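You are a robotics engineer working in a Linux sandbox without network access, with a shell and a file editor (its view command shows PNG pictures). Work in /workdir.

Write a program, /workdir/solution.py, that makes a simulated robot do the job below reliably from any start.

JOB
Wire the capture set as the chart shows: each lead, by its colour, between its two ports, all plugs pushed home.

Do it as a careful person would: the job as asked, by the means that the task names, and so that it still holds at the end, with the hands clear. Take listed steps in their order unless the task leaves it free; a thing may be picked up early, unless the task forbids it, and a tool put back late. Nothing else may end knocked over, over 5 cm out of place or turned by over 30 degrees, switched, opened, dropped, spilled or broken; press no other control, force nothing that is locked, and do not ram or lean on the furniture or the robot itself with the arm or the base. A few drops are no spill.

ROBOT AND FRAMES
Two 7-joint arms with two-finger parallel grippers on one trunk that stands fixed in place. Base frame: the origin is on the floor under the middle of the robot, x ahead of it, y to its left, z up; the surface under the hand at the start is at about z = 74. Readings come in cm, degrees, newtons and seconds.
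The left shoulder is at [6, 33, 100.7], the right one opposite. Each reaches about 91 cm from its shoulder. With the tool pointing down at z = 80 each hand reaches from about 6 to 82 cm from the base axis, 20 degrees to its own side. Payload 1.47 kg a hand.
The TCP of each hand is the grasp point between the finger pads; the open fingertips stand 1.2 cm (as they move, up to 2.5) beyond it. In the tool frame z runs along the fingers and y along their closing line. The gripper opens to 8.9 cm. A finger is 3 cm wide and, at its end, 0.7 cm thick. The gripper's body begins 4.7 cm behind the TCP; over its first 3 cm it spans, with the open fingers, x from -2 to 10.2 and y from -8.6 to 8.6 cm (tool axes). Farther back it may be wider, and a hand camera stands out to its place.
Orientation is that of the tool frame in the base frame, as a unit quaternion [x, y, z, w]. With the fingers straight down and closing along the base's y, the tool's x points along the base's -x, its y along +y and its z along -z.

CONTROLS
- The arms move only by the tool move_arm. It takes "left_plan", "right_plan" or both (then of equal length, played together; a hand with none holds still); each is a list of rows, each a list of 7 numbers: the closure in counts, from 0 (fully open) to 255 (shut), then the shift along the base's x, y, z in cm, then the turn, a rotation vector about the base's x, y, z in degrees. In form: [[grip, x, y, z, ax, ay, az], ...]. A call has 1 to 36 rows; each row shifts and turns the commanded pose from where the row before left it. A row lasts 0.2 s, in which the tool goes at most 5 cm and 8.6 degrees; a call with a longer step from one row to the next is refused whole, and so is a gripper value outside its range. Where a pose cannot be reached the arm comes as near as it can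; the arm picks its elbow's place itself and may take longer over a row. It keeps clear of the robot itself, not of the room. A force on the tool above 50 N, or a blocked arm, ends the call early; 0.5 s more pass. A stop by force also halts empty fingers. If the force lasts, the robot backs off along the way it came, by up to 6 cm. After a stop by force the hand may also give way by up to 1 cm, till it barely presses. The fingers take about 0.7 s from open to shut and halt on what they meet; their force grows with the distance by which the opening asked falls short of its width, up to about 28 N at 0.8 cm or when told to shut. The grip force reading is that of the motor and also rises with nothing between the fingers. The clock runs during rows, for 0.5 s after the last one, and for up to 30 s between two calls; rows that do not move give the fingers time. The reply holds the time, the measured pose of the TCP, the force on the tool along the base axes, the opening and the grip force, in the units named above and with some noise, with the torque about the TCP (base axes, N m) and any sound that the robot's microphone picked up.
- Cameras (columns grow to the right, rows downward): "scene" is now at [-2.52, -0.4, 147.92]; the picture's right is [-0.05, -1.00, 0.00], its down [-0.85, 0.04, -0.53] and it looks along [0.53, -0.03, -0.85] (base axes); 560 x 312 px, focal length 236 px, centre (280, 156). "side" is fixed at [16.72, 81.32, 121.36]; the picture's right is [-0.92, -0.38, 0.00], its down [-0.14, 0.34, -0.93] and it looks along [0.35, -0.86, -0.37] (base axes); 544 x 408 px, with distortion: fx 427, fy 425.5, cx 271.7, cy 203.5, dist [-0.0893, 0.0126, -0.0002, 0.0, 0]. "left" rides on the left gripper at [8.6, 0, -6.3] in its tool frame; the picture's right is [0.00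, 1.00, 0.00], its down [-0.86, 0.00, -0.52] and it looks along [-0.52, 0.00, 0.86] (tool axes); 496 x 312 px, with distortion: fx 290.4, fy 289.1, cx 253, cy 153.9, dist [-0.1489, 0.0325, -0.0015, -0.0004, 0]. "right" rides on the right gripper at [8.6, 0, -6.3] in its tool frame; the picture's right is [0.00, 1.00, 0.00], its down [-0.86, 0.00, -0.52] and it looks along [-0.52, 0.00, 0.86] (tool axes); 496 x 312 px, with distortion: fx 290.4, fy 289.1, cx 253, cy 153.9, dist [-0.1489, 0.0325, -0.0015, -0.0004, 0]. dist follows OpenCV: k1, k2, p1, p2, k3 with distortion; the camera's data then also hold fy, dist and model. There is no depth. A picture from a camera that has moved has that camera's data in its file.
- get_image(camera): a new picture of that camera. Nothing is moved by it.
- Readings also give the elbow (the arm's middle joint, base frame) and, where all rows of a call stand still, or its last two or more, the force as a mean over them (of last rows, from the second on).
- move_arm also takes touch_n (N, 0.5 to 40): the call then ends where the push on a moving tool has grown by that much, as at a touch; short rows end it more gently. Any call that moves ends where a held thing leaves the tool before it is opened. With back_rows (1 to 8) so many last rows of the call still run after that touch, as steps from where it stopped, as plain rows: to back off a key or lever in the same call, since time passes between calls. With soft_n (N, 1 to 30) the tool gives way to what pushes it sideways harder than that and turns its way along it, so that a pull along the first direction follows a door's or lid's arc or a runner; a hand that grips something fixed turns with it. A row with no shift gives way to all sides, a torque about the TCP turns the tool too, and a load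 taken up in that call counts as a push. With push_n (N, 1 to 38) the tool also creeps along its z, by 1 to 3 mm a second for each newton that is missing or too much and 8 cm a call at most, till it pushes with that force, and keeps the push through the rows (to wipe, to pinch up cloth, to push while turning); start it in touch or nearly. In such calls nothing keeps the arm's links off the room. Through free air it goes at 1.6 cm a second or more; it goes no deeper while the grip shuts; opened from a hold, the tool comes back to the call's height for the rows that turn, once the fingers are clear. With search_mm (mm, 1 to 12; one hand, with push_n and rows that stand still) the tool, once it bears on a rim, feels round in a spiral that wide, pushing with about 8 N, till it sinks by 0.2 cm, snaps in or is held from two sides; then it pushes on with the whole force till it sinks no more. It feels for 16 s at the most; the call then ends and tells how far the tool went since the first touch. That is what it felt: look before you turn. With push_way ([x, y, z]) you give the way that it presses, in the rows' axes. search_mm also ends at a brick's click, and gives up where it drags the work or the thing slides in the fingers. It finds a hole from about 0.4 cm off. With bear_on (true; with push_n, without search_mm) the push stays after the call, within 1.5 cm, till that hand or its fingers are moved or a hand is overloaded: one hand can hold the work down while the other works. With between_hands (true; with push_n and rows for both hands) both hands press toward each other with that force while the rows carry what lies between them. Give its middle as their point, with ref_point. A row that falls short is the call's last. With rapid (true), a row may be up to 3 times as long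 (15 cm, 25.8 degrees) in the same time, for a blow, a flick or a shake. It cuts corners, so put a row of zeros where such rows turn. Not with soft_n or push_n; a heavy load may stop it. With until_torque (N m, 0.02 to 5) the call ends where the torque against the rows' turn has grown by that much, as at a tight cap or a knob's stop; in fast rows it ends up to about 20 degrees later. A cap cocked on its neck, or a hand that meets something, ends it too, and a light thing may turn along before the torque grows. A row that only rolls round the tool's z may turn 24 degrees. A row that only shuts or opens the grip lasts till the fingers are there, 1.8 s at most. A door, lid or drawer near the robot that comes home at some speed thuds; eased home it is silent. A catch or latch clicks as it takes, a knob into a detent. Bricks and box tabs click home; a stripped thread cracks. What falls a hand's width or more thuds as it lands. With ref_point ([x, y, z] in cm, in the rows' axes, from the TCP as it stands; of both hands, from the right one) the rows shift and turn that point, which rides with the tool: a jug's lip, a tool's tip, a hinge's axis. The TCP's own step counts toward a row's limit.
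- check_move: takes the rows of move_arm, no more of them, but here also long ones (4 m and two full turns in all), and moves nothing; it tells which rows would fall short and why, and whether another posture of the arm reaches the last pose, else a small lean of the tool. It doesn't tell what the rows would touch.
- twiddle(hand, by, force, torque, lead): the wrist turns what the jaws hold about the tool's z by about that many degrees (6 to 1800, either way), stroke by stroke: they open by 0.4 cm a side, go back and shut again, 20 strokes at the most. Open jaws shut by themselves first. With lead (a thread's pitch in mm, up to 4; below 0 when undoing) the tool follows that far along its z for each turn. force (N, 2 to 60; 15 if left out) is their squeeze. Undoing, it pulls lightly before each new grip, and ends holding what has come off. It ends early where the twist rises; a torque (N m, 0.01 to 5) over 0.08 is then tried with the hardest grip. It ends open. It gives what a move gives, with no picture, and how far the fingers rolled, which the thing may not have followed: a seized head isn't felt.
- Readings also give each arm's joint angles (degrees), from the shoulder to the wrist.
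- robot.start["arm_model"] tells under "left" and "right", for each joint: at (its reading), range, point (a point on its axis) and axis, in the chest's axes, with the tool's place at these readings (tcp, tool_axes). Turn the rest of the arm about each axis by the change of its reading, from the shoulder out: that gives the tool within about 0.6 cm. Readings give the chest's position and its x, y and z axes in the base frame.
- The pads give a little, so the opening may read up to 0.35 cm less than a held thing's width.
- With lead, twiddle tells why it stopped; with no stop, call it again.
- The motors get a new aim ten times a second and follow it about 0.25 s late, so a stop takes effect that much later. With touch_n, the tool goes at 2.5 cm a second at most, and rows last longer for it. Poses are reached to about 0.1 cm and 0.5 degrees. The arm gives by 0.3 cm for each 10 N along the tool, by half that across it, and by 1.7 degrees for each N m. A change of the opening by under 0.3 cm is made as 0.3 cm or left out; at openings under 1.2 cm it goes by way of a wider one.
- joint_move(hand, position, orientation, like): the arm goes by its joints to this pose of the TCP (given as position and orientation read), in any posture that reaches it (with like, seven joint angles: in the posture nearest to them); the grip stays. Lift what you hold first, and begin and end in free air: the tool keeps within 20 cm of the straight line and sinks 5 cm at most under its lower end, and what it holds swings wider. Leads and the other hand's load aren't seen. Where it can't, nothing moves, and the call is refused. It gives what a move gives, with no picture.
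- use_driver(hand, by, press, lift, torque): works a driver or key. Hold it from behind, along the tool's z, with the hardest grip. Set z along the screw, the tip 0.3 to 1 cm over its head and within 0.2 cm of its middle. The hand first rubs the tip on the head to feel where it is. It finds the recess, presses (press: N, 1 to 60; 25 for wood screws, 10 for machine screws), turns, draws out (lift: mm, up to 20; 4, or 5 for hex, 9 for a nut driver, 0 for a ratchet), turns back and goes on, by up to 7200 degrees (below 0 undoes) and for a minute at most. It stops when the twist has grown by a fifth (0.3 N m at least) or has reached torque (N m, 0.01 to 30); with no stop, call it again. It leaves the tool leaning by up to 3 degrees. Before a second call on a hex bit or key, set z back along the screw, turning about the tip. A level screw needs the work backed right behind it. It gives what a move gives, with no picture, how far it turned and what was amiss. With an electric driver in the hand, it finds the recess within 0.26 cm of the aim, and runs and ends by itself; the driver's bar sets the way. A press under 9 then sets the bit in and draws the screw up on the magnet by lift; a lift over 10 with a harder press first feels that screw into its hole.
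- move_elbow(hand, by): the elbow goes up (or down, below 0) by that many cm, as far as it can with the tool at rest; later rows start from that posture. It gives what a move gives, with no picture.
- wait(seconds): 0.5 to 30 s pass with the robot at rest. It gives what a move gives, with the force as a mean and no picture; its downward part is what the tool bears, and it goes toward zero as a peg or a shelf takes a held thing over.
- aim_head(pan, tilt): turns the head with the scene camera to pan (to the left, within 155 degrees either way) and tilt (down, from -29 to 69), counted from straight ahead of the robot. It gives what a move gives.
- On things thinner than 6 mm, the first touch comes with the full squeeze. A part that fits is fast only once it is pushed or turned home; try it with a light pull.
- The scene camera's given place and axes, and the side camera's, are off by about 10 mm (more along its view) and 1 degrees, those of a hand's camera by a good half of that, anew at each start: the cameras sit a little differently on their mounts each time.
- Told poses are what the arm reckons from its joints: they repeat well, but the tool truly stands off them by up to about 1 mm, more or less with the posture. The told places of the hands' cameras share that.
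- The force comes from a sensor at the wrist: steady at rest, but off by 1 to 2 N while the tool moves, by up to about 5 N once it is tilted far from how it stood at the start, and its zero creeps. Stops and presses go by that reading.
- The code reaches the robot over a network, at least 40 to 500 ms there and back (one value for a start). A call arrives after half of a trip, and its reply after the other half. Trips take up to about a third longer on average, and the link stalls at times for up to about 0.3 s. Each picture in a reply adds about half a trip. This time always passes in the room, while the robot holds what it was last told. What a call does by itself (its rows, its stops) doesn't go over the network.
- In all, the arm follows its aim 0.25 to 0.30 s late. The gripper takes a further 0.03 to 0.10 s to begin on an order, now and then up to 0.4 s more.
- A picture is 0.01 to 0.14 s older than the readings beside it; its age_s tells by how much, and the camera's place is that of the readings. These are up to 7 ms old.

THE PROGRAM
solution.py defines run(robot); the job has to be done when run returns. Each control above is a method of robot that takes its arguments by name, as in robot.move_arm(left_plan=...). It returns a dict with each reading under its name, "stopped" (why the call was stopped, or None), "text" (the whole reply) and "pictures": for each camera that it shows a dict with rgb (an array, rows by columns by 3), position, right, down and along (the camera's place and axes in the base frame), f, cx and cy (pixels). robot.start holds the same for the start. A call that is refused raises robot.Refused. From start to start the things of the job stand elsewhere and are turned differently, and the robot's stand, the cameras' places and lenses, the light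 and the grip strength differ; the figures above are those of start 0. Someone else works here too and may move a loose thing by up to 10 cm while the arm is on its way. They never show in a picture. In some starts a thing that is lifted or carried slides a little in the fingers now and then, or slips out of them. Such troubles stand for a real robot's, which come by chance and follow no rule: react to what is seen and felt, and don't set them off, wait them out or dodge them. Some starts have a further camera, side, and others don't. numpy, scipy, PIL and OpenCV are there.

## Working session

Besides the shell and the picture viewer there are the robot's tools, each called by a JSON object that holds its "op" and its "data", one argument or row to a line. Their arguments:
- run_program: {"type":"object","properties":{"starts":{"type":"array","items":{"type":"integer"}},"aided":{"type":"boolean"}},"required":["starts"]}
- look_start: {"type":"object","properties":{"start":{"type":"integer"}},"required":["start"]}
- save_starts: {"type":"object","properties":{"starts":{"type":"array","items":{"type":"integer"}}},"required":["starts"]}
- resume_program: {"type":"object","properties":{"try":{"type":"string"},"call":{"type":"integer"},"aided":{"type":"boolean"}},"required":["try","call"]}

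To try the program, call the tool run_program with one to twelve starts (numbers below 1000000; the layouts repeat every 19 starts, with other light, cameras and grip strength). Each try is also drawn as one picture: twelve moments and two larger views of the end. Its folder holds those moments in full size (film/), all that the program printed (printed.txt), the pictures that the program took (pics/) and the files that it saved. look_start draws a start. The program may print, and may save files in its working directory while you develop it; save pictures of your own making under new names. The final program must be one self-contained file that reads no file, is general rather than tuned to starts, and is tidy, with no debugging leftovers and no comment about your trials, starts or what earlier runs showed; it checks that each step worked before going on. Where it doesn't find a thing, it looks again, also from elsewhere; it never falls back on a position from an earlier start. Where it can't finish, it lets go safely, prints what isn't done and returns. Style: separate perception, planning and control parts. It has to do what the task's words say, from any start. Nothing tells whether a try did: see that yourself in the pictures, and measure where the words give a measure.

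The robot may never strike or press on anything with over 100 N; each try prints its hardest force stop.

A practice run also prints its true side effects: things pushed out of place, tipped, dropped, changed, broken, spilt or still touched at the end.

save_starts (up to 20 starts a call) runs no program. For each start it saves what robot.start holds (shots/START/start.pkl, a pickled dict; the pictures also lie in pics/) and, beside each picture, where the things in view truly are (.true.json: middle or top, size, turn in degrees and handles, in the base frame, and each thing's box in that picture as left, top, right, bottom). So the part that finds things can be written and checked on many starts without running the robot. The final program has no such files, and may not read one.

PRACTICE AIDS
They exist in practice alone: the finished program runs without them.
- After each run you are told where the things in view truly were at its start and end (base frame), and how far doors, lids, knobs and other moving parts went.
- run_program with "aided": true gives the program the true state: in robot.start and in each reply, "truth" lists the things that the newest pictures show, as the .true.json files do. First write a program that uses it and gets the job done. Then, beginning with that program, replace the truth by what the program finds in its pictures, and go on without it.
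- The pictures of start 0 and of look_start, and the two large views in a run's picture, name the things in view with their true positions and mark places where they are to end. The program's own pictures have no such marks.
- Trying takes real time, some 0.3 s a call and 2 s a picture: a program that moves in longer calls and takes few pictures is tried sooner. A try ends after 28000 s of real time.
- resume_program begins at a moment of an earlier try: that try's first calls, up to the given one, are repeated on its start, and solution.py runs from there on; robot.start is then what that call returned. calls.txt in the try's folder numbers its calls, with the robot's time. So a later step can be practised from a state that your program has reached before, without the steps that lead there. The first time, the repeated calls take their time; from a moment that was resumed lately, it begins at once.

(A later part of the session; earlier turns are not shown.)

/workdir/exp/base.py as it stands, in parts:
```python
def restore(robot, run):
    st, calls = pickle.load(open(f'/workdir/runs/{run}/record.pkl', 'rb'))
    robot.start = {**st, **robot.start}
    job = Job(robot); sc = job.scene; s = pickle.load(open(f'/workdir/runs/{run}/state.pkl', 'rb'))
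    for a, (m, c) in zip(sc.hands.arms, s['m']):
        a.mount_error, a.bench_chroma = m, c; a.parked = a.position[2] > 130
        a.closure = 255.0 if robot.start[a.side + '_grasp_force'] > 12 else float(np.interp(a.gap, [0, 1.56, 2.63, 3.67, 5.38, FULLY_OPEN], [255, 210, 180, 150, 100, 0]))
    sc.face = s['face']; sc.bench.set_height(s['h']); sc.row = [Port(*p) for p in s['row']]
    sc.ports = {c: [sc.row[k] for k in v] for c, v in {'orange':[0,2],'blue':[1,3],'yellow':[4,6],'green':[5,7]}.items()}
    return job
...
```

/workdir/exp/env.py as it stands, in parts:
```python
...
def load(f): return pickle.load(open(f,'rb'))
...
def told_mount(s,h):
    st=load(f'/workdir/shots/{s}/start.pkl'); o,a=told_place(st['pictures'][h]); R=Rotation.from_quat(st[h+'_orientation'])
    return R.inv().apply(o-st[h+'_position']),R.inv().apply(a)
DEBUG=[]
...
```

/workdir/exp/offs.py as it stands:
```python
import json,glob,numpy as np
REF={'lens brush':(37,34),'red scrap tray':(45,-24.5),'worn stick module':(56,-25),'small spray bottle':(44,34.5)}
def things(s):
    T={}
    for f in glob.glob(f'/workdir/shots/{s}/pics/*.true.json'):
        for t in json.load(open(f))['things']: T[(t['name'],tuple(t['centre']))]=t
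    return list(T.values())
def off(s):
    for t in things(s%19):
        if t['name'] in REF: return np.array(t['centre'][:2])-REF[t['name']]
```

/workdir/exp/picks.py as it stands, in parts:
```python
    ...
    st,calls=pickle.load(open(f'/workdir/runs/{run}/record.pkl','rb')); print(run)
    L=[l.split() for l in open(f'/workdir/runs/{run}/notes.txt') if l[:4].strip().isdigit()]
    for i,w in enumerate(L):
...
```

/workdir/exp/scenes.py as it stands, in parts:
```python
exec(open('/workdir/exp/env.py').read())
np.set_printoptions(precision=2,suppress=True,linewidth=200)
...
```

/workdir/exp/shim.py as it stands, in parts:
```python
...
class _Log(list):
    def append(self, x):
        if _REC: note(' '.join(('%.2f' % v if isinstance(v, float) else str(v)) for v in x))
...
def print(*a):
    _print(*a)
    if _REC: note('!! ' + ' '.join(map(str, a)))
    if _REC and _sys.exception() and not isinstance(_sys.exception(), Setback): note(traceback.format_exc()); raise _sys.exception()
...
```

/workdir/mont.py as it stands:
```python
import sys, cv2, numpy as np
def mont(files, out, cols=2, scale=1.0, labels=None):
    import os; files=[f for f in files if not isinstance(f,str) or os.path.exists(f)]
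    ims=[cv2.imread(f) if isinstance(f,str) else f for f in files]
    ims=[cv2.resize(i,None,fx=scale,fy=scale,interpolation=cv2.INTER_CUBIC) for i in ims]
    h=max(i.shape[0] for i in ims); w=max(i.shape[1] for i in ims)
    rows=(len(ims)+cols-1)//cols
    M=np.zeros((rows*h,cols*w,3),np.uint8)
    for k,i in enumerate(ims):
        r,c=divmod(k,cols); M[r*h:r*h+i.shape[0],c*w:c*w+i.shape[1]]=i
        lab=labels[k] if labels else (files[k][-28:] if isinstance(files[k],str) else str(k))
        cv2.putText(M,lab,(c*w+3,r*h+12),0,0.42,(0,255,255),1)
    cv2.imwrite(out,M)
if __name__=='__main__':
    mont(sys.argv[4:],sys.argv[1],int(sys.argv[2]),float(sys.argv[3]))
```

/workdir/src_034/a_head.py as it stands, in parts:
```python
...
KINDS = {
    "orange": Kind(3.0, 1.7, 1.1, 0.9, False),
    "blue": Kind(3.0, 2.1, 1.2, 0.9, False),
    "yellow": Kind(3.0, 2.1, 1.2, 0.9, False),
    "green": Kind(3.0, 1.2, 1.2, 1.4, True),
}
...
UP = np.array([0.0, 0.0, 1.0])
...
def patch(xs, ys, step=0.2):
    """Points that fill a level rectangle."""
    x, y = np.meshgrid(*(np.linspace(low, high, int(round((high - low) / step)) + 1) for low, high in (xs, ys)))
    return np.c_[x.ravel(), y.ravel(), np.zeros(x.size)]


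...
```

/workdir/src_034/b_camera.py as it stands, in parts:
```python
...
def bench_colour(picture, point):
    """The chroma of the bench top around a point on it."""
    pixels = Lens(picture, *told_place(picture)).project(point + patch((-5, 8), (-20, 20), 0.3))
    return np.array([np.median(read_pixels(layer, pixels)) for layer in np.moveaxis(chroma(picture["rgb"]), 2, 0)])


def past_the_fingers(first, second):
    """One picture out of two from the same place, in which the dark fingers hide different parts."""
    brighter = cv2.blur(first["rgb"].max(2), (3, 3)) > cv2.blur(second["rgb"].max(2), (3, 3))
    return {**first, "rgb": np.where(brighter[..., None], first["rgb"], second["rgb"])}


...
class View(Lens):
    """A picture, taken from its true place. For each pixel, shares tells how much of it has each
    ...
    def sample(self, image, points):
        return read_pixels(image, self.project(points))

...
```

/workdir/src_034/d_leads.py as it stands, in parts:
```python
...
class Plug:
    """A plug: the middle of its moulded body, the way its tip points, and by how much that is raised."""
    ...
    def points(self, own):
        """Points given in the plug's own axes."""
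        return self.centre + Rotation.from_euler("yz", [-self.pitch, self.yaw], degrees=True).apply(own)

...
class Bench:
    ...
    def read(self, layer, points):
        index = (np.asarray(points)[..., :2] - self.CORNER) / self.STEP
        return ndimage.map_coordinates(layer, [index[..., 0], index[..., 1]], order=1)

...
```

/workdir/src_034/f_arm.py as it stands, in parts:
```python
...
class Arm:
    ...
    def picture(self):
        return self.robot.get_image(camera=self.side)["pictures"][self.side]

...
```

{"op": "resume_program", "data": {
  "try": "034_start2022",
  "call": 276
}}

```text
start 2022: the program ran to its end; ended at 748 s after 86 calls; force stops 0; side effects: none; picture: runs/036_start2022/film.png
truly, at the start (base frame, cm): orange lead middle [35.4, -1.8, 74.4]; orange plug middle [46.1, -6.1, 74.5], turned -124.0 degrees; orange plug middle [43.4, -10.1, 74.5], turned -125.0 degrees; blue lead middle [26.1, -12.9, 74.3]; blue plug middle [37.5, -14.8, 74.6], turned -111.0 degrees; blue plug middle [35.7, -19.2, 74.6], turned -111.0 degrees; yellow lead middle [32.2, 13.0, 74.5]; yellow plug middle [43.2, 17.3, 74.6], turned -79.0 degrees; yellow plug middle [43.5, 12.5, 74.6], turned -79.0 degrees; green lead middle [28.7, 6.3, 74.4]; green plug middle [40.2, 5.3, 74.6], turned -109.0 degrees; green plug middle [39.4, 0.5, 74.6], turned -103.0 degrees; small spray bottle middle [39.0, 24.5, 79.3], turned -90.0 degrees; lens brush middle [32.0, 24.0, 78.4], turned -90.0 degrees; red scrap tray middle [40.0, -34.5, 75.0], turned -90.0 degrees; worn stick module middle [51.0, -35.0, 76.0], turned -90.0 degrees
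truly, at the end (base frame, cm): orange lead middle [29.5, -29.2, 75.5]; orange plug middle [31.7, -38.1, 74.8], turned -12.0 degrees; orange plug middle [24.0, -41.8, 74.8], turned -40.0 degrees; blue lead middle [37.9, 8.6, 76.0]; blue plug middle [48.9, 3.3, 77.2], turned 90.0 degrees; blue plug middle [48.9, 13.6, 77.2], turned 90.0 degrees; yellow lead middle [38.1, -7.6, 75.6]; yellow plug middle [48.9, -0.9, 77.2], turned -90.0 degrees; yellow plug middle [49.0, -14.3, 77.2], turned -90.0 degrees; green lead middle [39.3, -14.6, 76.8]; green plug middle [49.2, -24.5, 77.2], turned -90.0 degrees; green plug middle [49.2, -5.1, 77.2], turned -38.0 degrees
Not done: these leads are not wired: orange.
end 747.7 86
```

```bash
cd /workdir; cat > /tmp/g7.py <<'E'
exec(open('/workdir/exp/env.py').read())
import re
np.set_printoptions(precision=2,suppress=True,linewidth=200)
num=lambda s:[float(x) for x in re.findall(r'-?\d+\.?\d*',s)]
out=[]
for d in sorted(glob.glob('/workdir/runs/03[24]_*')+glob.glob('/workdir/runs/027_*')):
    if '027_start57' in d: continue
    st,calls=load(d+'/record.pkl'); L=open(d+'/notes.txt').read().splitlines(); cal={}; colour=None
    for i,l in enumerate(L):
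        w=l.split()
        if len(w)<4 or not w[0].isdigit(): continue
        k=int(w[0])
        if w[2]=='mount':
            side=w[3]; v=num(l.split(side)[1]); err=np.array(v[:6]); 
            if len(v)>6: err[2]=v[6]
            pics=[c[2]['pictures'][side] for c in calls[:k] if c[0]=='get_image'][-2:]
            r=calls[k-1][2]; pos=np.array(r[side+'_position'])
            cal[side]=err,bench_colour(past_the_fingers(*pics),pos-UP*34)
        if w[2:4]==['==','PLUG']: colour=w[4]
        if w[2]=='fit':
            side=w[3]; v=num(l.split(side)[1]); p=Plug(KINDS[colour],np.array(v[:3]),v[3])
            view=View(calls[k-1][2]['pictures'][side],*cal[side])
            oth=np.max([view.shares[c] for c in KINDS if c!=colour],axis=0)>0.5
            K=p.kind; S=lambda pts: view.sample(oth*1.,p.points(pts)).sum()*0.01
            top=S(patch((-1.5,1.5),(-K.width/2+.1,K.width/2-.1),.1)+UP*K.height/2)
            boot=S(patch((-3.5,-1.5),(-.15,.15),.1))
            sides=[S(patch((-2.2,1.0),sorted((s*K.width/2,s*(K.width/2+.6))),.1)-UP*0.3) for s in (1,-1)]
            under=[S(patch((-2.2,1.0),sorted((s*(K.width/2+.6),s*(K.width/2+1.3))),.1)-UP*0.3) for s in (1,-1)]
            nxt=[x[12:60] for x in L[i+1:i+4] if 'gap' in x or '!!' in x or 'STOP' in x]
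            out.append((top,boot,sides,under,d.split('/')[-1],k,colour,nxt))
print(len(out))
for o in sorted(out,key=lambda o:-o[0]-.3*sum(o[2])):
    if o[0]+o[1]+sum(o[2])>0.05: print('top %.2f boot %.2f'%o[:2],np.array(o[2]),np.array(o[3]),*o[4:])
pickle.dump(out,open('/tmp/g7.pkl','wb'))
E
python3 /tmp/g7.py | cut -c1-200
```

```text
Traceback (most recent call last):
  File "/tmp/g7.py", line 22, in <module>
    view=View(calls[k-1][2]['pictures'][side],*cal[side])
                                               ~~~^^^^^^
KeyError: 'right'
```

```bash
cd /workdir; grep -h mount runs/027_start55/notes.txt runs/032_start1001/notes.txt runs/034_start2014/notes.txt | head; sed -i "s|+glob.glob('/workdir/runs/027_\*')||" /tmp/g7.py; python3 /tmp/g7.py | cut -c1-200
```

```text
   6   11.2 mount right [-0.11 -0.61  0.75 -0.59 -0.05  0.08] 0.75
  24   50.7 mount left [ 0.08 -0.24 -0.57 -0.02 -0.16 -0.17] -0.42
   6    9.8 mount left [-0.5  -0.45  0.91 -0.93 -0.02  0.44] 0.91
  61   98.6 mount right [-0.22 -0.21  0.02 -0.72  0.39 -0.57] 0.02Traceback (most recent call last):
  File "/tmp/g7.py", line 17, in <module>
    r=calls[k-1][2]; pos=np.array(r[side+'_position'])
                                  ~^^^^^^^^^^^^^^^^^^
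KeyError: 'right_position'
```

```bash
cd /workdir; sed -i "s|r=calls\[k-1\]\[2\]; pos|r=[c[2] for c in calls[:k] if c[0]=='move_arm'][-1]; pos|" /tmp/g7.py; python3 /tmp/g7.py | cut -c1-200
```

```text
Traceback (most recent call last):
  File "/tmp/g7.py", line 16, in <module>
    pics=[c[2]['pictures'][side] for c in calls[:k] if c[0]=='get_image'][-2:]
          ~~~~~~~~~~~~~~~~^^^^^^
KeyError: 'left'
```

```bash
cd /workdir; sed -i "s|if c\[0\]=='get_image'\]|if c[0]=='get_image' and side in c[2]['pictures']]|" /tmp/g7.py; python3 /tmp/g7.py | cut -c1-200
```

```text
206
top 0.32 boot 0.00 [0.77 0.  ] [0.86 0.  ] 034_start2024 402 blue ['gap 2.08 0.28', 'STOP stopped in row 2 (right hand): the force on', 'STOP stopped in row 5 (right hand): the held thi']
top 0.15 boot 0.27 [1.09 0.  ] [0.43 0.  ] 032_start1055 496 yellow ['STOP stopped in row 5 (right hand): the force on', '!! Setback: the right hand did not get where it ']
top 0.14 boot 0.27 [1.11 0.  ] [0.43 0.  ] 032_start1055 510 yellow ['STOP stopped in row 4 (right hand): the force on', '!! Setback: the right hand did not get where it ']
top 0.14 boot 0.26 [1.09 0.  ] [0.42 0.  ] 032_start1055 482 yellow ['STOP stopped in row 4 (right hand): the force on', '!! Setback: the right hand did not get where it ']
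top 0.14 boot 0.27 [1.09 0.  ] [0.38 0.  ] 032_start1055 524 yellow ['STOP stopped in row 5 (right hand): the force on', '!! Setback: the right hand did not get where it ', '!! Not done: these leads a
top 0.05 boot 0.11 [1.25 0.  ] [0.43 0.  ] 032_start1055 468 yellow ['STOP stopped in row 4 (right hand): the force on', '!! Setback: the right hand did not get where it ']
top 0.00 boot 0.00 [0.75 0.  ] [0.59 0.  ] 032_start1009 372 yellow ['gap 2.35 0.04', '!! Setback: the fingers did not get the plug squ']
top 0.00 boot 0.02 [0.68 0.  ] [0.52 0.  ] 032_start1009 389 yellow ['gap 2.20 -0.02']
top 0.00 boot 0.00 [0.57 0.  ] [0.69 0.  ] 034_start2014 366 blue ['gap 2.12 0.01']
top 0.00 boot 0.00 [0.39 0.  ] [1.13 0.  ] 034_start2016 359 yellow ['gap 2.11 0.08']
top 0.00 boot 0.00 [0.29 0.  ] [0.76 0.  ] 034_start2018 488 blue ['gap 2.12 0.12']
top 0.00 boot 0.22 [0.01 0.  ] [0.12 0.  ] 032_start1011 223 orange ['gap 1.72 -0.06']
```

```bash
cd /workdir; ls; wc -l src/*.py; cat build.sh; diff -rq src src_034
```

```text
build.sh
exp
mont.py
pics
runs
shots
solution.py
src
src_014
src_024
src_026
src_027
src_032
src_034
start0
t1.py
tab.py
v
  106 src/a_head.py
  164 src/b_camera.py
  123 src/c_ports.py
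  372 src/d_leads.py
  585 src/e_plan.py
  245 src/f_arm.py
  471 src/g_job.py
 2066 total
#!/bin/sh
cd /workdir
python3 - "$1" <<'P'
import sys,glob,re,ast
text="\n\n\n".join(open(f).read().strip("\n") for f in sorted(glob.glob("src/[a-y]_*.py")))+"\n"
if sys.argv[1]=="final":
    text="".join(l for l in text.splitlines(True) if "DEBUG" not in l)
else:
    text+="".join(open(f).read() for f in ["exp/shim.py",*filter(None,sys.argv[1:])])
ast.parse(text); open("solution.py","w").write(text); print(text.count("\n"),"lines")
P
```

```bash
cd /workdir; cat src/a_head.py src/b_camera.py src/d_leads.py
```

```text
"""Wire the capture set as its chart shows.

The robot finds the ports and reads the chart, lays the leads out so that none is in another's
way, and then takes each plug to its port and pushes it home. Units: cm, degrees, newtons.
"""
import collections
import contextlib
import functools
import heapq
import itertools
from dataclasses import dataclass, replace

import cv2
import numpy as np
from scipy import ndimage
from scipy.optimize import least_squares
from scipy.sparse import csr_matrix
from scipy.sparse.csgraph import dijkstra
from scipy.spatial import ConvexHull, cKDTree
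from scipy.spatial.transform import Rotation

# ======================================================================================
# What is known of the kit and of the robot
# ======================================================================================


@dataclass(frozen=True)
class Kind:
    """A sort of plug: the size of its moulded body, the length of its metal tip, its port's shape."""
    length: float
    width: float
    height: float
    tip: float
    round_port: bool


KINDS = {
    "orange": Kind(3.0, 1.7, 1.1, 0.9, False),
    "blue": Kind(3.0, 2.1, 1.2, 0.9, False),
    "yellow": Kind(3.0, 2.1, 1.2, 0.9, False),
    "green": Kind(3.0, 1.2, 1.2, 1.4, True),
}
BOOT_LENGTH = 0.9
CABLE_RADIUS = 0.18
CABLE_LEVEL = 0.3
CABLE_LENGTH = 34.5
CABLE_STEP = 0.25
NOMINAL_TABLE = 74.0
BENCH_DEPTH = 32.5

SIDES = {"left": 1, "right": -1}
SHOULDER = np.array([6.0, 33.0, 100.7])
WRIST_BEHIND_TCP = 24.7
WRIST_REACH = (25.0, 69.5)
NEAREST_X = 19.3
FULLY_OPEN = 8.87
FINGER_HALF_WIDTH = 1.55
FINGER_THICKNESS = 0.7
FINGERTIP = 2.53
UP = np.array([0.0, 0.0, 1.0])
CAMERA_ORIGIN = np.array([8.63, 0.0, -6.35])
CAMERA_AXES = np.array([[0.0, 1.0, 0.0], [-0.8558, 0.0, -0.5173], [-0.5173, 0.0, 0.8558]])


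def heading(yaw):
    """The level unit vector at this angle from the base's x."""
    return np.array([np.cos(np.radians(yaw)), np.sin(np.radians(yaw)), 0.0])


def bearing(vector):
    return float(np.degrees(np.arctan2(vector[1], vector[0])))


def wrap(angle):
    return (angle + 180) % 360 - 180


def unit(vectors):
    return vectors / np.maximum(np.linalg.norm(vectors, axis=-1, keepdims=True), 1e-9)


def placed(points, origin, yaw):
    """Points given in a thing's own axes, for the thing at this origin and heading."""
    return origin + np.asarray(points, float) @ np.array([heading(yaw), heading(yaw + 90), UP])


def patch(xs, ys, step=0.2):
    """Points that fill a level rectangle."""
    x, y = np.meshgrid(*(np.linspace(low, high, int(round((high - low) / step)) + 1) for low, high in (xs, ys)))
    return np.c_[x.ravel(), y.ravel(), np.zeros(x.size)]


def evenly_spaced(points, step):
    along = np.r_[0, np.cumsum(np.linalg.norm(np.diff(points, axis=0), axis=1))]
    return np.stack([np.interp(np.arange(0, along[-1] + 1e-6, step), along, column) for column in points.T], 1)


def tool_rotation(yaw, pitch=0.0):
    """Fingers down and closing along y, then leaned forward by pitch and turned by yaw."""
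    return Rotation.from_euler("yz", [-pitch, yaw], degrees=True) * Rotation.from_quat([0, 1, 0, 0])


def tool_yaw(rotation):
    return bearing(rotation.apply([-1, 0, 0]))


# ======================================================================================
# Perception: cameras
# ======================================================================================


class Lens:
    """A camera at a place: maps points to pixels."""

    def __init__(self, picture, origin, axes):
        self.origin, self.axes = origin, axes
        self.focal = np.array([picture["f"], picture.get("fy", picture["f"])], float)
        self.centre = np.array([picture["cx"], picture["cy"]], float)
        self.distortion = np.array(picture.get("dist", np.zeros(5)), float)

    def project(self, points):
        local = (np.asarray(points, float) - self.origin) @ self.axes.T
        depth = np.maximum(local[..., 2], 1e-3)
        x, y = local[..., 0] / depth, local[..., 1] / depth
        r2 = np.minimum(x * x + y * y, 2.0)
        k1, k2, p1, p2, k3 = self.distortion
        radial = 1 + r2 * (k1 + r2 * (k2 + r2 * k3))
        u = x * radial + 2 * p1 * x * y + p2 * (r2 + 2 * x * x)
        v = y * radial + p1 * (r2 + 2 * y * y) + 2 * p2 * x * y
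        return np.stack([u, v], -1) * self.focal + self.centre


def told_place(picture):
    return np.array(picture["position"], float), np.array([picture[k] for k in ("right", "down", "along")], float)


def remounted(origin, axes, error):
    """A camera's place after a mount error: a shift and a turn, both in the camera's axes."""
    return origin + error[:3] @ axes, Rotation.from_rotvec(error[3:], degrees=True).as_matrix().T @ axes


def read_pixels(image, pixels):
    return ndimage.map_coordinates(image, [pixels[..., 1], pixels[..., 0]], order=1)


def finger_outline(shut):
    """Points on the fingers' outline as the hand camera sees it, in tool axes, with the edge's
    direction and the direction out of the finger at each."""
    edges = [((1.605, 0.33, 0.0), (1.605, 0.57, 0.0), (0, 0, 1), 4),
             ((1.605, 0.69, -0.2), (1.61, 0.69, -0.85), (0, 1, 0), 6),
             ((0.805, 1.39, -1.31), (0.82, 1.39, -2.91), (0, 1, 0), 8)]
    if shut:
        edges += [((0.8, 0.9, -0.91), (0.8, 1.2, -0.91), (0, 0, 1), 4)]
        tip = np.array([0, -0.087, 2.24])
    else:
        edges += [((1.06, 0, 0.115), (-0.94, 0, 0.1), (0, -1, 0), 8),
                  ((-1.47, 0, -0.43), (-1.46, 0, -2.03), (0, -1, 0), 8)]
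        tip = np.array([0.01, FULLY_OPEN / 2 + 0.038, 1.035])
    points = np.vstack([np.linspace(a, b, n) + tip for a, b, _, n in edges])
    along = np.vstack([np.tile(np.subtract(b, a), (n, 1)) for a, b, _, n in edges])
    outward = np.vstack([np.tile(way, (n, 1)) for _, _, way, n in edges])
    return [np.vstack([part, part * [1, -1, 1]]) for part in (points, along, outward)]


def nearest_edge(image, pixels, normals, reach):
    """Where the image brightens most steeply along each normal."""
    steps = np.arange(-reach, reach + 0.01, 0.25)
    slope = np.gradient(read_pixels(image, pixels[:, None] + steps[:, None] * normals[:, None]), axis=1)
    near_peak = np.abs(steps - steps[slope.argmax(1)][:, None]) < 2.5
    weight = np.clip(slope - slope.max(1, keepdims=True) / 2, 0, None) * near_peak + 1e-9
    return pixels + normals * ((weight * steps).sum(1) / weight.sum(1))[:, None]


def find_mount_error(open_picture, shut_picture):
    """How a hand camera sits off its usual mount, from the outline of its own fingers; None where
    the outline was not found."""
    pictures, outlines = (open_picture, shut_picture), (finger_outline(shut=False), finger_outline(shut=True))
    images = [cv2.GaussianBlur(p["rgb"].max(2).astype(float), (0, 0), 0.8) for p in pictures]

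    def drawn(guess):
        lens = Lens(open_picture, *remounted(CAMERA_ORIGIN, CAMERA_AXES, guess[:6]))
        for points, along, outward in outlines:
            pixels = lens.project(points)
            normals = unit(lens.project(points + 0.01 * along) - pixels)[:, ::-1] * [1, -1]
            normals *= np.sign(((lens.project(points + 0.01 * outward) - pixels) * normals).sum(1))[:, None]
            yield pixels + guess[6] * normals, normals

    shifts = np.mgrid[-50:51:2, -50:51:2].reshape(2, -1).T[:, None]

    def best_shift(depth):
        contrast = 0
        for image, (pixels, normals) in zip(images, drawn(np.array([0, 0, depth, 0, 0, 0, 0]))):
            outer, inner = (np.log(10 + read_pixels(image, pixels + shifts + k * normals)) for k in (3, -3))
            contrast = contrast + np.clip(outer - inner, 0, 0.5).sum(1)
        sideways = -shifts[contrast.argmax(), 0] * (np.linalg.norm(CAMERA_ORIGIN) - depth) / open_picture["f"]
        return contrast.max(), [*sideways, depth, 0, 0, 0, 0]

    guess = np.array(max(best_shift(depth) for depth in np.arange(-2, 3.1, 0.25))[1])
    for reach in (10, 8, 6, 3, 3):
        edges = [(nearest_edge(image, pixels, normals, reach), normals)
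                 for image, (pixels, normals) in zip(images, drawn(guess))]

        def misses(trial):
            offsets = [((pixels - edge) * normals).sum(1) for (pixels, _), (edge, normals) in zip(drawn(trial), edges)]
            return np.concatenate(offsets + [trial * [0.2, 0.2, 0.2, 0.3, 0.3, 0.3, reach / 10]])

        fit = least_squares(misses, guess, loss="cauchy", f_scale=reach / 12)
        guess = fit.x
    return guess[:6] if np.median(np.abs(fit.fun)) < 0.4 else None


def told_mount_error(picture, tool_pose):
    """By how much a picture's own data already put its camera off the usual mount, beyond their noise."""
    mount = tool_pose[1].inv().apply(told_place(picture)[0] - tool_pose[0])
    shift = CAMERA_AXES @ (mount - CAMERA_ORIGIN)
    return np.r_[np.where(np.abs(shift) > (0.2, 0.2, 0.08), shift, 0), 0, 0, 0]


def chroma(rgb):
    """Two colour ratios that do not change with brightness."""
    level = np.log(cv2.GaussianBlur(rgb.astype(np.float32), (0, 0), 0.6) + 6)
    return np.dstack([level[..., 0] - level[..., 1], level[..., 1] - level[..., 2]])


def bench_colour(picture, point):
    """The chroma of the bench top around a point on it."""
    pixels = Lens(picture, *told_place(picture)).project(point + patch((-5, 8), (-20, 20), 0.3))
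    return np.array([np.median(read_pixels(layer, pixels)) for layer in np.moveaxis(chroma(picture["rgb"]), 2, 0)])


def past_the_fingers(first, second):
    """One picture out of two from the same place, in which the dark fingers hide different parts."""
    brighter = cv2.blur(first["rgb"].max(2), (3, 3)) > cv2.blur(second["rgb"].max(2), (3, 3))
    return {**first, "rgb": np.where(brighter[..., None], first["rgb"], second["rgb"])}


LEAD_TINTS = {  # lowest and highest hue, faintest and full strength, all counted from the bench top's colour
    "orange": (4, 52, 0.2, 0.5),
    "yellow": (72, 110, 0.24, 0.75),
    "green": (125, 190, 0.22, 0.8),
    "blue": (222, 265, 0.5, 1.05),
}


class View(Lens):
    """A picture, taken from its true place. For each pixel, shares tells how much of it has each
    lead's colour, and bare whether it shows the bench top."""

    def __init__(self, picture, mount_error, bench_chroma):
        super().__init__(picture, *remounted(*told_place(picture), mount_error))
        self.rgb = picture["rgb"]
        self.level = np.log(self.rgb.mean(2, dtype=np.float32) + 10)
        tint = chroma(self.rgb) - bench_chroma
        strength = np.linalg.norm(tint, axis=2)
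        hue = np.degrees(np.arctan2(tint[..., 1], tint[..., 0])) % 360
        lit = self.rgb.max(2) > 0.35 * np.percentile(self.rgb.max(2), 70)
        red = ndimage.binary_dilation((tint[..., 0] > 0.68) & ((hue < 18) | (hue > 300)), iterations=3)
        self.bare = (strength < 0.2) * 1.0
        tinted = strength * (lit & ~red)
        self.shares = {colour: np.minimum(tinted / full, 1) * ((tinted > faint) & (hue > low) & (hue < high))
                       for colour, (low, high, faint, full) in LEAD_TINTS.items()}

    def sample(self, image, points):
        return read_pixels(image, self.project(points))

    def sees(self, points, margin=4):
        pixels = self.project(points)
        return ((pixels > margin) & (pixels < np.array(self.rgb.shape[1::-1]) - 1 - margin)).all(-1)


# ======================================================================================
# Perception: the bench and the leads on it
# ======================================================================================


@dataclass
class Plug:
    """A plug: the middle of its moulded body, the way its tip points, and by how much that is raised."""
    kind: Kind
    centre: np.ndarray
    yaw: float
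    pitch: float = 0.0

    def points(self, own):
        """Points given in the plug's own axes."""
        return self.centre + Rotation.from_euler("yz", [-self.pitch, self.yaw], degrees=True).apply(own)

    @property
    def tail(self):
        return self.centre - heading(self.yaw) * (self.kind.length / 2 + BOOT_LENGTH)

    @property
    def area(self):
        half = self.kind.length / 2
        return placed(patch((-half, half + self.kind.tip), (-self.kind.width / 2, self.kind.width / 2), 0.4),
                      self.centre, self.yaw)

    @property
    def top(self):
        """Points along the middle of the body's upper side."""
        return placed(patch((-1.2, 1.2), (-0.3, 0.3)), self.centre + UP * self.kind.height / 2, self.yaw)

    def resting_on(self, height):
        """The plug shifted up or down till its body or its tip touches the bench."""
        tip = [self.kind.length / 2 + self.kind.tip, 0, -CABLE_RADIUS]
        lowest = self.points(np.vstack([body_corners(self.kind), tip]))[:, 2].min()
        return replace(self, centre=self.centre + UP * (height - lowest))


@dataclass
class Lead:
    """A lead as it lies: its plugs, and its cable's course from the first of them to the second."""
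    colour: str
    plugs: list
    cable: np.ndarray

    @property
    def middle(self):
        return self.cable[len(self.cable) // 2]

    @property
    def area(self):
        return np.vstack([self.cable] + [plug.area for plug in self.plugs])

    @property
    def inward(self):
        """The way from the cable's middle into its bend."""
        middle = len(self.cable) // 2
        return bearing(self.cable[middle - 24:middle + 25].mean(0) - self.middle)

    def is_looped(self):
        return self.looped.any()

    @property
    def looped(self):
        """For each point of the cable, whether it lies on a closed loop."""
        looped = np.zeros(len(self.cable), bool)
        for first, last in cKDTree(self.cable[:, :2]).query_pairs(0.9):
            looped[first:last + 1] |= 5 < (last - first) * CABLE_STEP < 22
        return looped


class Bench:
    """A map of the bench from above, kept up from the newest views."""
    STEP = 0.2
    CORNER = np.array([0.0, -70.0])

    def __init__(self, height):
        x, y = np.mgrid[0:80:self.STEP, 0:140:self.STEP] + self.CORNER[:, None, None]
        self.cells = np.dstack([x, y, np.zeros_like(x)])
        self.shares = {colour: np.zeros_like(x) for colour in KINDS}
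        self.bare = np.zeros_like(x)
        self.shunned = np.zeros(x.shape, bool)
        self.front = 0.0
        self.set_height(height)

    def set_height(self, height):
        self.height = height
        self.cells[..., 2] = height + CABLE_LEVEL

    def update(self, view, centre, radius):
        """Takes over what the view shows within a radius."""
        fresh = (np.linalg.norm(self.cells[..., :2] - centre[:2], axis=2) < radius) & view.sees(self.cells)
        self.bare[fresh] = view.sample(view.bare, self.cells[fresh])
        for colour, share in self.shares.items():
            share[fresh] = view.sample(view.shares[colour], self.cells[fresh])

    def read(self, layer, points):
        index = (np.asarray(points)[..., :2] - self.CORNER) / self.STEP
        return ndimage.map_coordinates(layer, [index[..., 0], index[..., 1]], order=1)

    def coloured(self, colours):
        return np.max([np.zeros_like(self.bare)] + [self.shares[colour] for colour in colours], axis=0)

    def slender(self, colour):
        """The shares of a colour, without things of that colour that are broader than any plug."""
        depth = self.distance_to(ndimage.gaussian_filter(self.shares[colour], 1.5) < 0.3)
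        broad = ndimage.binary_propagation(depth > 2.2, mask=depth > 0.6)
        return self.shares[colour] * (self.distance_to(broad) > 1.2)

    def distance_to(self, mask):
        return ndimage.distance_transform_edt(~mask) * self.STEP

    def distance_from(self, points):
        return cKDTree(points[:, :2]).query(self.cells[..., :2], distance_upper_bound=3)[0]

    def room_among(self, clutter, colours):
        """The distance to clutter, to leads of these colours, and to spots where a grasp has failed."""
        return self.distance_to(clutter | self.shunned | (self.coloured(colours) > 0.3))

    def shun(self, point):
        self.shunned |= self.distance_from(point[None]) < self.STEP

    def forget(self, lead):
        """Wipes a lead off the map, as it no longer lies there."""
        self.shares[lead.colour][:] = 0
        self.bare[self.distance_from(lead.area) < 1.5] = 1

    def clutter(self, leads):
        """Where there is something else than bare bench, thin cables and these leads."""
        taken = self.bare < 0.5
        for lead in leads:
            taken &= self.distance_from(lead.area) > 1.0
        return ndimage.binary_opening(taken, np.ones((6, 6)))

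    def back_edge(self):
        """The x at which the widest strip of bare bench ends."""
        middle = np.abs(self.cells[0, :, 1]) < 12
        strips = ndimage.label(self.bare[:, middle].mean(1) > 0.4)[0]
        return self.cells[strips == 1 + np.bincount(strips)[1:].argmax(), 0, 0].max()


def find_plugs(bench, colour):
    """The plugs of this colour that the map shows, the clearest first."""
    kind = KINDS[colour]
    own = np.minimum(bench.slender(colour) / 0.75, 1)
    perhaps = np.maximum(own, 0.7 * np.minimum(bench.coloured(set(KINDS) - {colour}) / 0.4, 1))
    long, wide = kind.length / 2, kind.width / 2
    body = patch((-long + 0.2, long - 0.2), (-wide + 0.15, wide - 0.15), 0.3)
    boot = patch((-long - BOOT_LENGTH - 0.4, -long - 0.4), (0, 0))
    around = np.vstack([patch((-long - 0.5, long + 0.5), (y, y), 0.4) for y in (-wide - 0.45, wide + 0.45)]
                       + [patch((long + 0.5, long + 0.9), (-wide, wide), 0.4)])

    solid = ndimage.gaussian_filter(own, 0.45 / bench.STEP)
    peaks = (solid == ndimage.maximum_filter(solid, 9)) & (solid > 0.55)
    found = []
    for peak in bench.cells[peaks]:
        centres = (peak + patch((-1, 1), (-1, 1)))[:, None]

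        def likeness(yaw):
            on_body, on_boot, beside = (bench.read(layer, placed(part, centres, yaw)).mean(1)
                                        for layer, part in ((perhaps, body), (perhaps, boot), (own, around)))
            score = 0.7 * on_body + 0.3 * on_boot - beside
            return score.max(), yaw, centres[score >= score.max() - 0.01].mean((0, 1))

        found.append(max(map(likeness, range(-180, 180, 6)), key=lambda match: match[0]))
    plugs = []
    for score, yaw, centre in sorted(found, key=lambda match: -match[0]):
        if score > 0.6 and all(np.linalg.norm((centre - plug.centre)[:2]) > 1.3 for plug in plugs):
            plugs.append(Plug(kind, np.array([*centre[:2], bench.height + kind.height / 2]), yaw))
    return plugs


class Courses:
    """The smooth courses that a cable of one colour may take over the map, as a graph whose nodes
    are a cell and a direction."""
    MOVES = np.array(sorted(((a, b) for a in range(-2, 3) for b in range(-2, 3) if np.gcd(a, b) == 1), key=bearing))

    def __init__(self, bench, colour):
        self.bench = bench
        own = ndimage.gaussian_filter(bench.slender(colour), 0.7)
        hidden = ndimage.maximum_filter(bench.coloured(set(KINDS) - {colour}), 3) > 0.2
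        self.doubt = 1 - np.maximum(0.8 * np.minimum(own / 0.25, 1) + 0.2 * own, 0.5 * hidden)
        near = np.pad((bench.distance_to(own > 0.1) < np.where(hidden, 2.5, 1.0))[2:-2, 2:-2], 2)
        index = np.where(near, np.cumsum(near).reshape(near.shape) - 1, -1)
        cells, count = np.argwhere(near), len(self.MOVES)
        self.points = bench.cells[near]
        self.plain = np.flatnonzero(own[near] > 0.2)
        edges = []
        for k, move in enumerate(self.MOVES):
            reached = index[tuple((cells + move).T)]
            begin = np.flatnonzero(reached >= 0)
            doubt = (self.doubt[near][begin] + self.doubt[near][reached[begin]]) / 2
            cost = np.linalg.norm(move) * bench.STEP * (0.3 + 2 * doubt)
            edges += [(cost + 0.15 * abs(turn), begin * count + (k + turn) % count, reached[begin] * count + k)
                      for turn in (-1, 0, 1)]
        cost, begin, end = map(np.concatenate, zip(*edges))
        self.graph = csr_matrix((cost, (begin, end)), shape=(len(cells) * count,) * 2)

    def from_plug(self, plug):
        """The cheapest courses from a plug's tail to every node: their costs and each node's forerunner."""
        cell = np.linalg.norm((self.points - plug.tail)[:, :2], axis=1).argmin()
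        backward = np.flatnonzero(unit(self.MOVES) @ heading(plug.yaw)[:2] < -0.6)
        costs, forerunners, _ = dijkstra(self.graph, indices=cell * len(self.MOVES) + backward,
                                         return_predecessors=True, min_only=True)
        return costs.reshape(-1, len(self.MOVES)), forerunners

    def between(self, first, second):
        """Courses from one plug to the other, each by way of another point that has the colour."""
        count = len(self.MOVES)
        totals = first[0] + np.roll(second[0], count // 2, axis=1)
        remaining = self.plain[np.argsort(totals[self.plain].min(1))]
        while len(remaining) and np.isfinite(totals[remaining[0]].min()):
            cell, k = remaining[0], totals[remaining[0]].argmin()
            nodes = (self.back_from(first[1], cell * count + k)[::-1]
                     + self.back_from(second[1], cell * count + (k + count // 2) % count)[1:])
            points = self.points[np.array(nodes) // count]
            remaining = remaining[cKDTree(points).query(self.points[remaining])[0] > 0.7]
            yield evenly_spaced(ndimage.gaussian_filter1d(points, 1.5, axis=0, mode="nearest"), CABLE_STEP)

    @staticmethod
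    def back_from(forerunners, node):
        nodes = [node]
        while forerunners[nodes[-1]] >= 0:
            nodes.append(forerunners[nodes[-1]])
        return nodes


def find_lead(bench, colour, heaped=False):
    """The lead of this colour, if the map shows both its plugs and the cable between them. With
    heaped, one plug may lie on the other."""
    plugs = find_plugs(bench, colour)[:5]
    if len(plugs) < 2 - heaped:
        return None
    courses = Courses(bench, colour)
    coloured = bench.shares[colour] > 0.2
    pairs = itertools.combinations_with_replacement if heaped else itertools.combinations
    best, least = None, np.inf
    for (first, a), (second, b) in pairs([(plug, courses.from_plug(plug)) for plug in plugs], 2):
        for cable in courses.between(a, b):
            doubt, misfit = bench.read(courses.doubt, cable).mean(), abs(len(cable) * CABLE_STEP - CABLE_LENGTH)
            if doubt > 0.45 or misfit > 7:
                continue
            lead = Lead(colour, [first, second], cable)
            away = cKDTree(lead.area[:, :2]).query(bench.cells[coloured][:, :2])[0]
            left_over = (away > 0.6) & (away < 6)
            fault = 10 * doubt + 0.3 * misfit + bench.shares[colour][coloured][left_over].sum() * bench.STEP ** 2
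            if fault < least:
                best, least = lead, fault
    return best


SIDEWAYS = np.arange(-1.2, 1.21, 0.05)


def crosswise(cable):
    return unit(np.cross(UP, np.gradient(cable, axis=0)))


def across(view, colour, cable):
    """The shares of a colour on a short line across a cable's course, at each of its points."""
    return view.sample(view.shares[colour], cable[:, None] + SIDEWAYS[:, None] * crosswise(cable)[:, None])


def followed(view, lead, centre):
    """The lead with its cable, near a centre, shifted sideways to where a near view shows it; None
    if the view shows it elsewhere."""
    ridge = ndimage.gaussian_filter(across(view, lead.colour, lead.cable), (2, 3), mode="nearest")
    ridge *= np.exp(-SIDEWAYS ** 2 / 3)
    near = np.linalg.norm(lead.cable - centre, axis=1) < 5
    shown = near & (ridge.max(1) > 0.2)
    if shown.sum() < 0.7 * near.sum():
        return None
    shifts = np.interp(np.arange(len(near)), np.flatnonzero(shown), SIDEWAYS[ridge.argmax(1)][shown])
    return replace(lead, cable=lead.cable + ndimage.gaussian_filter1d(shifts, 2)[:, None] * crosswise(lead.cable))


def meeting_points(lead, other):
    """The points of a lead at which another one touches or crosses it."""
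    return lead.area[cKDTree(other.area[:, :2]).query(lead.area[:, :2])[0] < 0.5]


def hidden_points(view, lead, other):
    """The points of a lead that a near view shows to lie under another lead."""
    cable = evenly_spaced(lead.cable, 0.1)
    seen = view.sees(cable)
    widths = (across(view, lead.colour, cable)[:, np.abs(SIDEWAYS) < 0.5] > 0.3).sum(1)
    crossed = (across(view, other.colour, cable)[:, np.abs(SIDEWAYS) < 0.2] > 0.3).any(1)
    thin = widths < 0.5 * np.median(widths[seen]) if seen.any() else seen
    tops = np.vstack([plug.top for plug in lead.plugs])
    covered = view.sees(tops) & (view.sample(view.shares[other.colour], tops) > 0.5)
    return np.vstack([cable[seen & crossed & thin], tops[covered]])


def lies_under(view, lead, other):
    """Whether lifting a lead by its middle would lift the other: going out from the middle either
    way, the lead passes under the other before it passes over it."""
    course = cKDTree(np.vstack([lead.plugs[0].centre, lead.cable, lead.plugs[1].centre])[:, :2])
    under, over = (course.query(points[:, :2])[1] - course.n // 2
                   for points in (hidden_points(view, lead, other), hidden_points(view, other, lead)))

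    def first(crossings):
        return crossings[crossings >= 0].min(initial=course.n)

    return any(first(way * under) < first(way * over) for way in (1, -1))


def body_corners(kind):
    """The corners of a plug's moulded body in its own axes."""
    angles = np.radians(np.arange(0, 360, 30))
    bevelled = np.vstack([np.array([(1, 0.65), (0.8, 1)]) * signs for signs in itertools.product((1, -1), repeat=2)])
    section = np.c_[np.cos(angles), np.sin(angles)] if kind.round_port else bevelled
    return np.array([(x, y, z) for x in (-1, 1) for y, z in section]) * [kind.length, kind.width, kind.height] / 2


def fit_plug(view, colour, plug):
    """The plug shifted and turned on its level till its outline fits a near view, and the share of that
    outline which is amiss."""
    body = body_corners(plug.kind)
    boot = body_corners(Kind(BOOT_LENGTH, 0.65, 0.65, 0, True)) - [(plug.kind.length + BOOT_LENGTH) / 2, 0, 0]
    scale = view.focal[0] / np.linalg.norm(plug.centre - view.origin)
    square = (view.project(plug.centre) + np.mgrid[-4 * scale:4 * scale, -4 * scale:4 * scale].reshape(2, -1).T).round()

    def moved(x, y, yaw):
        return replace(plug, centre=plug.centre + [x, y, 0], yaw=plug.yaw + yaw)

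    def outside(change, part, pixels):
        edges = ConvexHull(view.project(moved(*change).points(part))).equations
        return (pixels @ edges[:, :2].T + edges[:, 2]).max(1) / scale

    change = np.zeros(3)
    for blur in (0.25, 0.15, 0.08):
        pixels = square[outside(change, body, square) < 0.6]
        seen = np.clip(4 * read_pixels(view.shares[colour], pixels) - 1.7, 0, 1)

        def misses(trial):
            beyond = np.minimum(outside(trial, body, pixels), outside(trial, boot, pixels))
            return 0.5 - 0.5 * np.tanh(beyond / blur) - seen

        fit = least_squares(misses, change, x_scale=[1, 1, 30], diff_step=1e-3, max_nfev=30)
        change = fit.x
    return moved(*change), (np.abs(fit.fun) > 0.7).sum() / max((fit.fun + seen > 0.5).sum(), 1)


def find_pitch(views, colour, plug):
    """By how much a plug's tip is raised: its axis lies in the plane that each of two views sees it in.
    A plug that seems about level is taken to be so."""
    for _ in range(3):
        fits = [fit_plug(view, colour, plug) for view in views]
        if max(amiss for _, amiss in fits) > 0.35:
            return 0.0
        axis = unit(np.cross(*(np.cross(*(fitted.points([(0, 0, 0), (1, 0, 0)]) - view.origin))
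                               for view, (fitted, _) in zip(views, fits))))
        rise = axis[2] * np.sign(axis @ heading(plug.yaw))
        plug = replace(fits[0][0], pitch=float(np.clip(np.degrees(np.arcsin(rise)), -30, 30)))
    return 0.0 if -0.5 < plug.pitch < 7.5 else plug.pitch - 1.5


def seated_plug(colour, port):
    kind = KINDS[colour]
    return Plug(kind, port.place - [kind.length / 2, 0, 0], 0.0)


def standing_out(view, colour, port):
    """How far a near view shows a plug of this colour to stand out of a port; None if none is in it."""
    seated = seated_plug(colour, port)
    fitted, amiss = fit_plug(view, colour, seated)
    out, aside, _ = seated.centre - fitted.centre
    DEBUG.append(('seat', out, aside, fitted.yaw, amiss))
    return out if amiss < 0.35 and abs(aside) < 0.4 and abs(fitted.yaw) < 15 and -0.5 < out < seated.kind.tip else None
```

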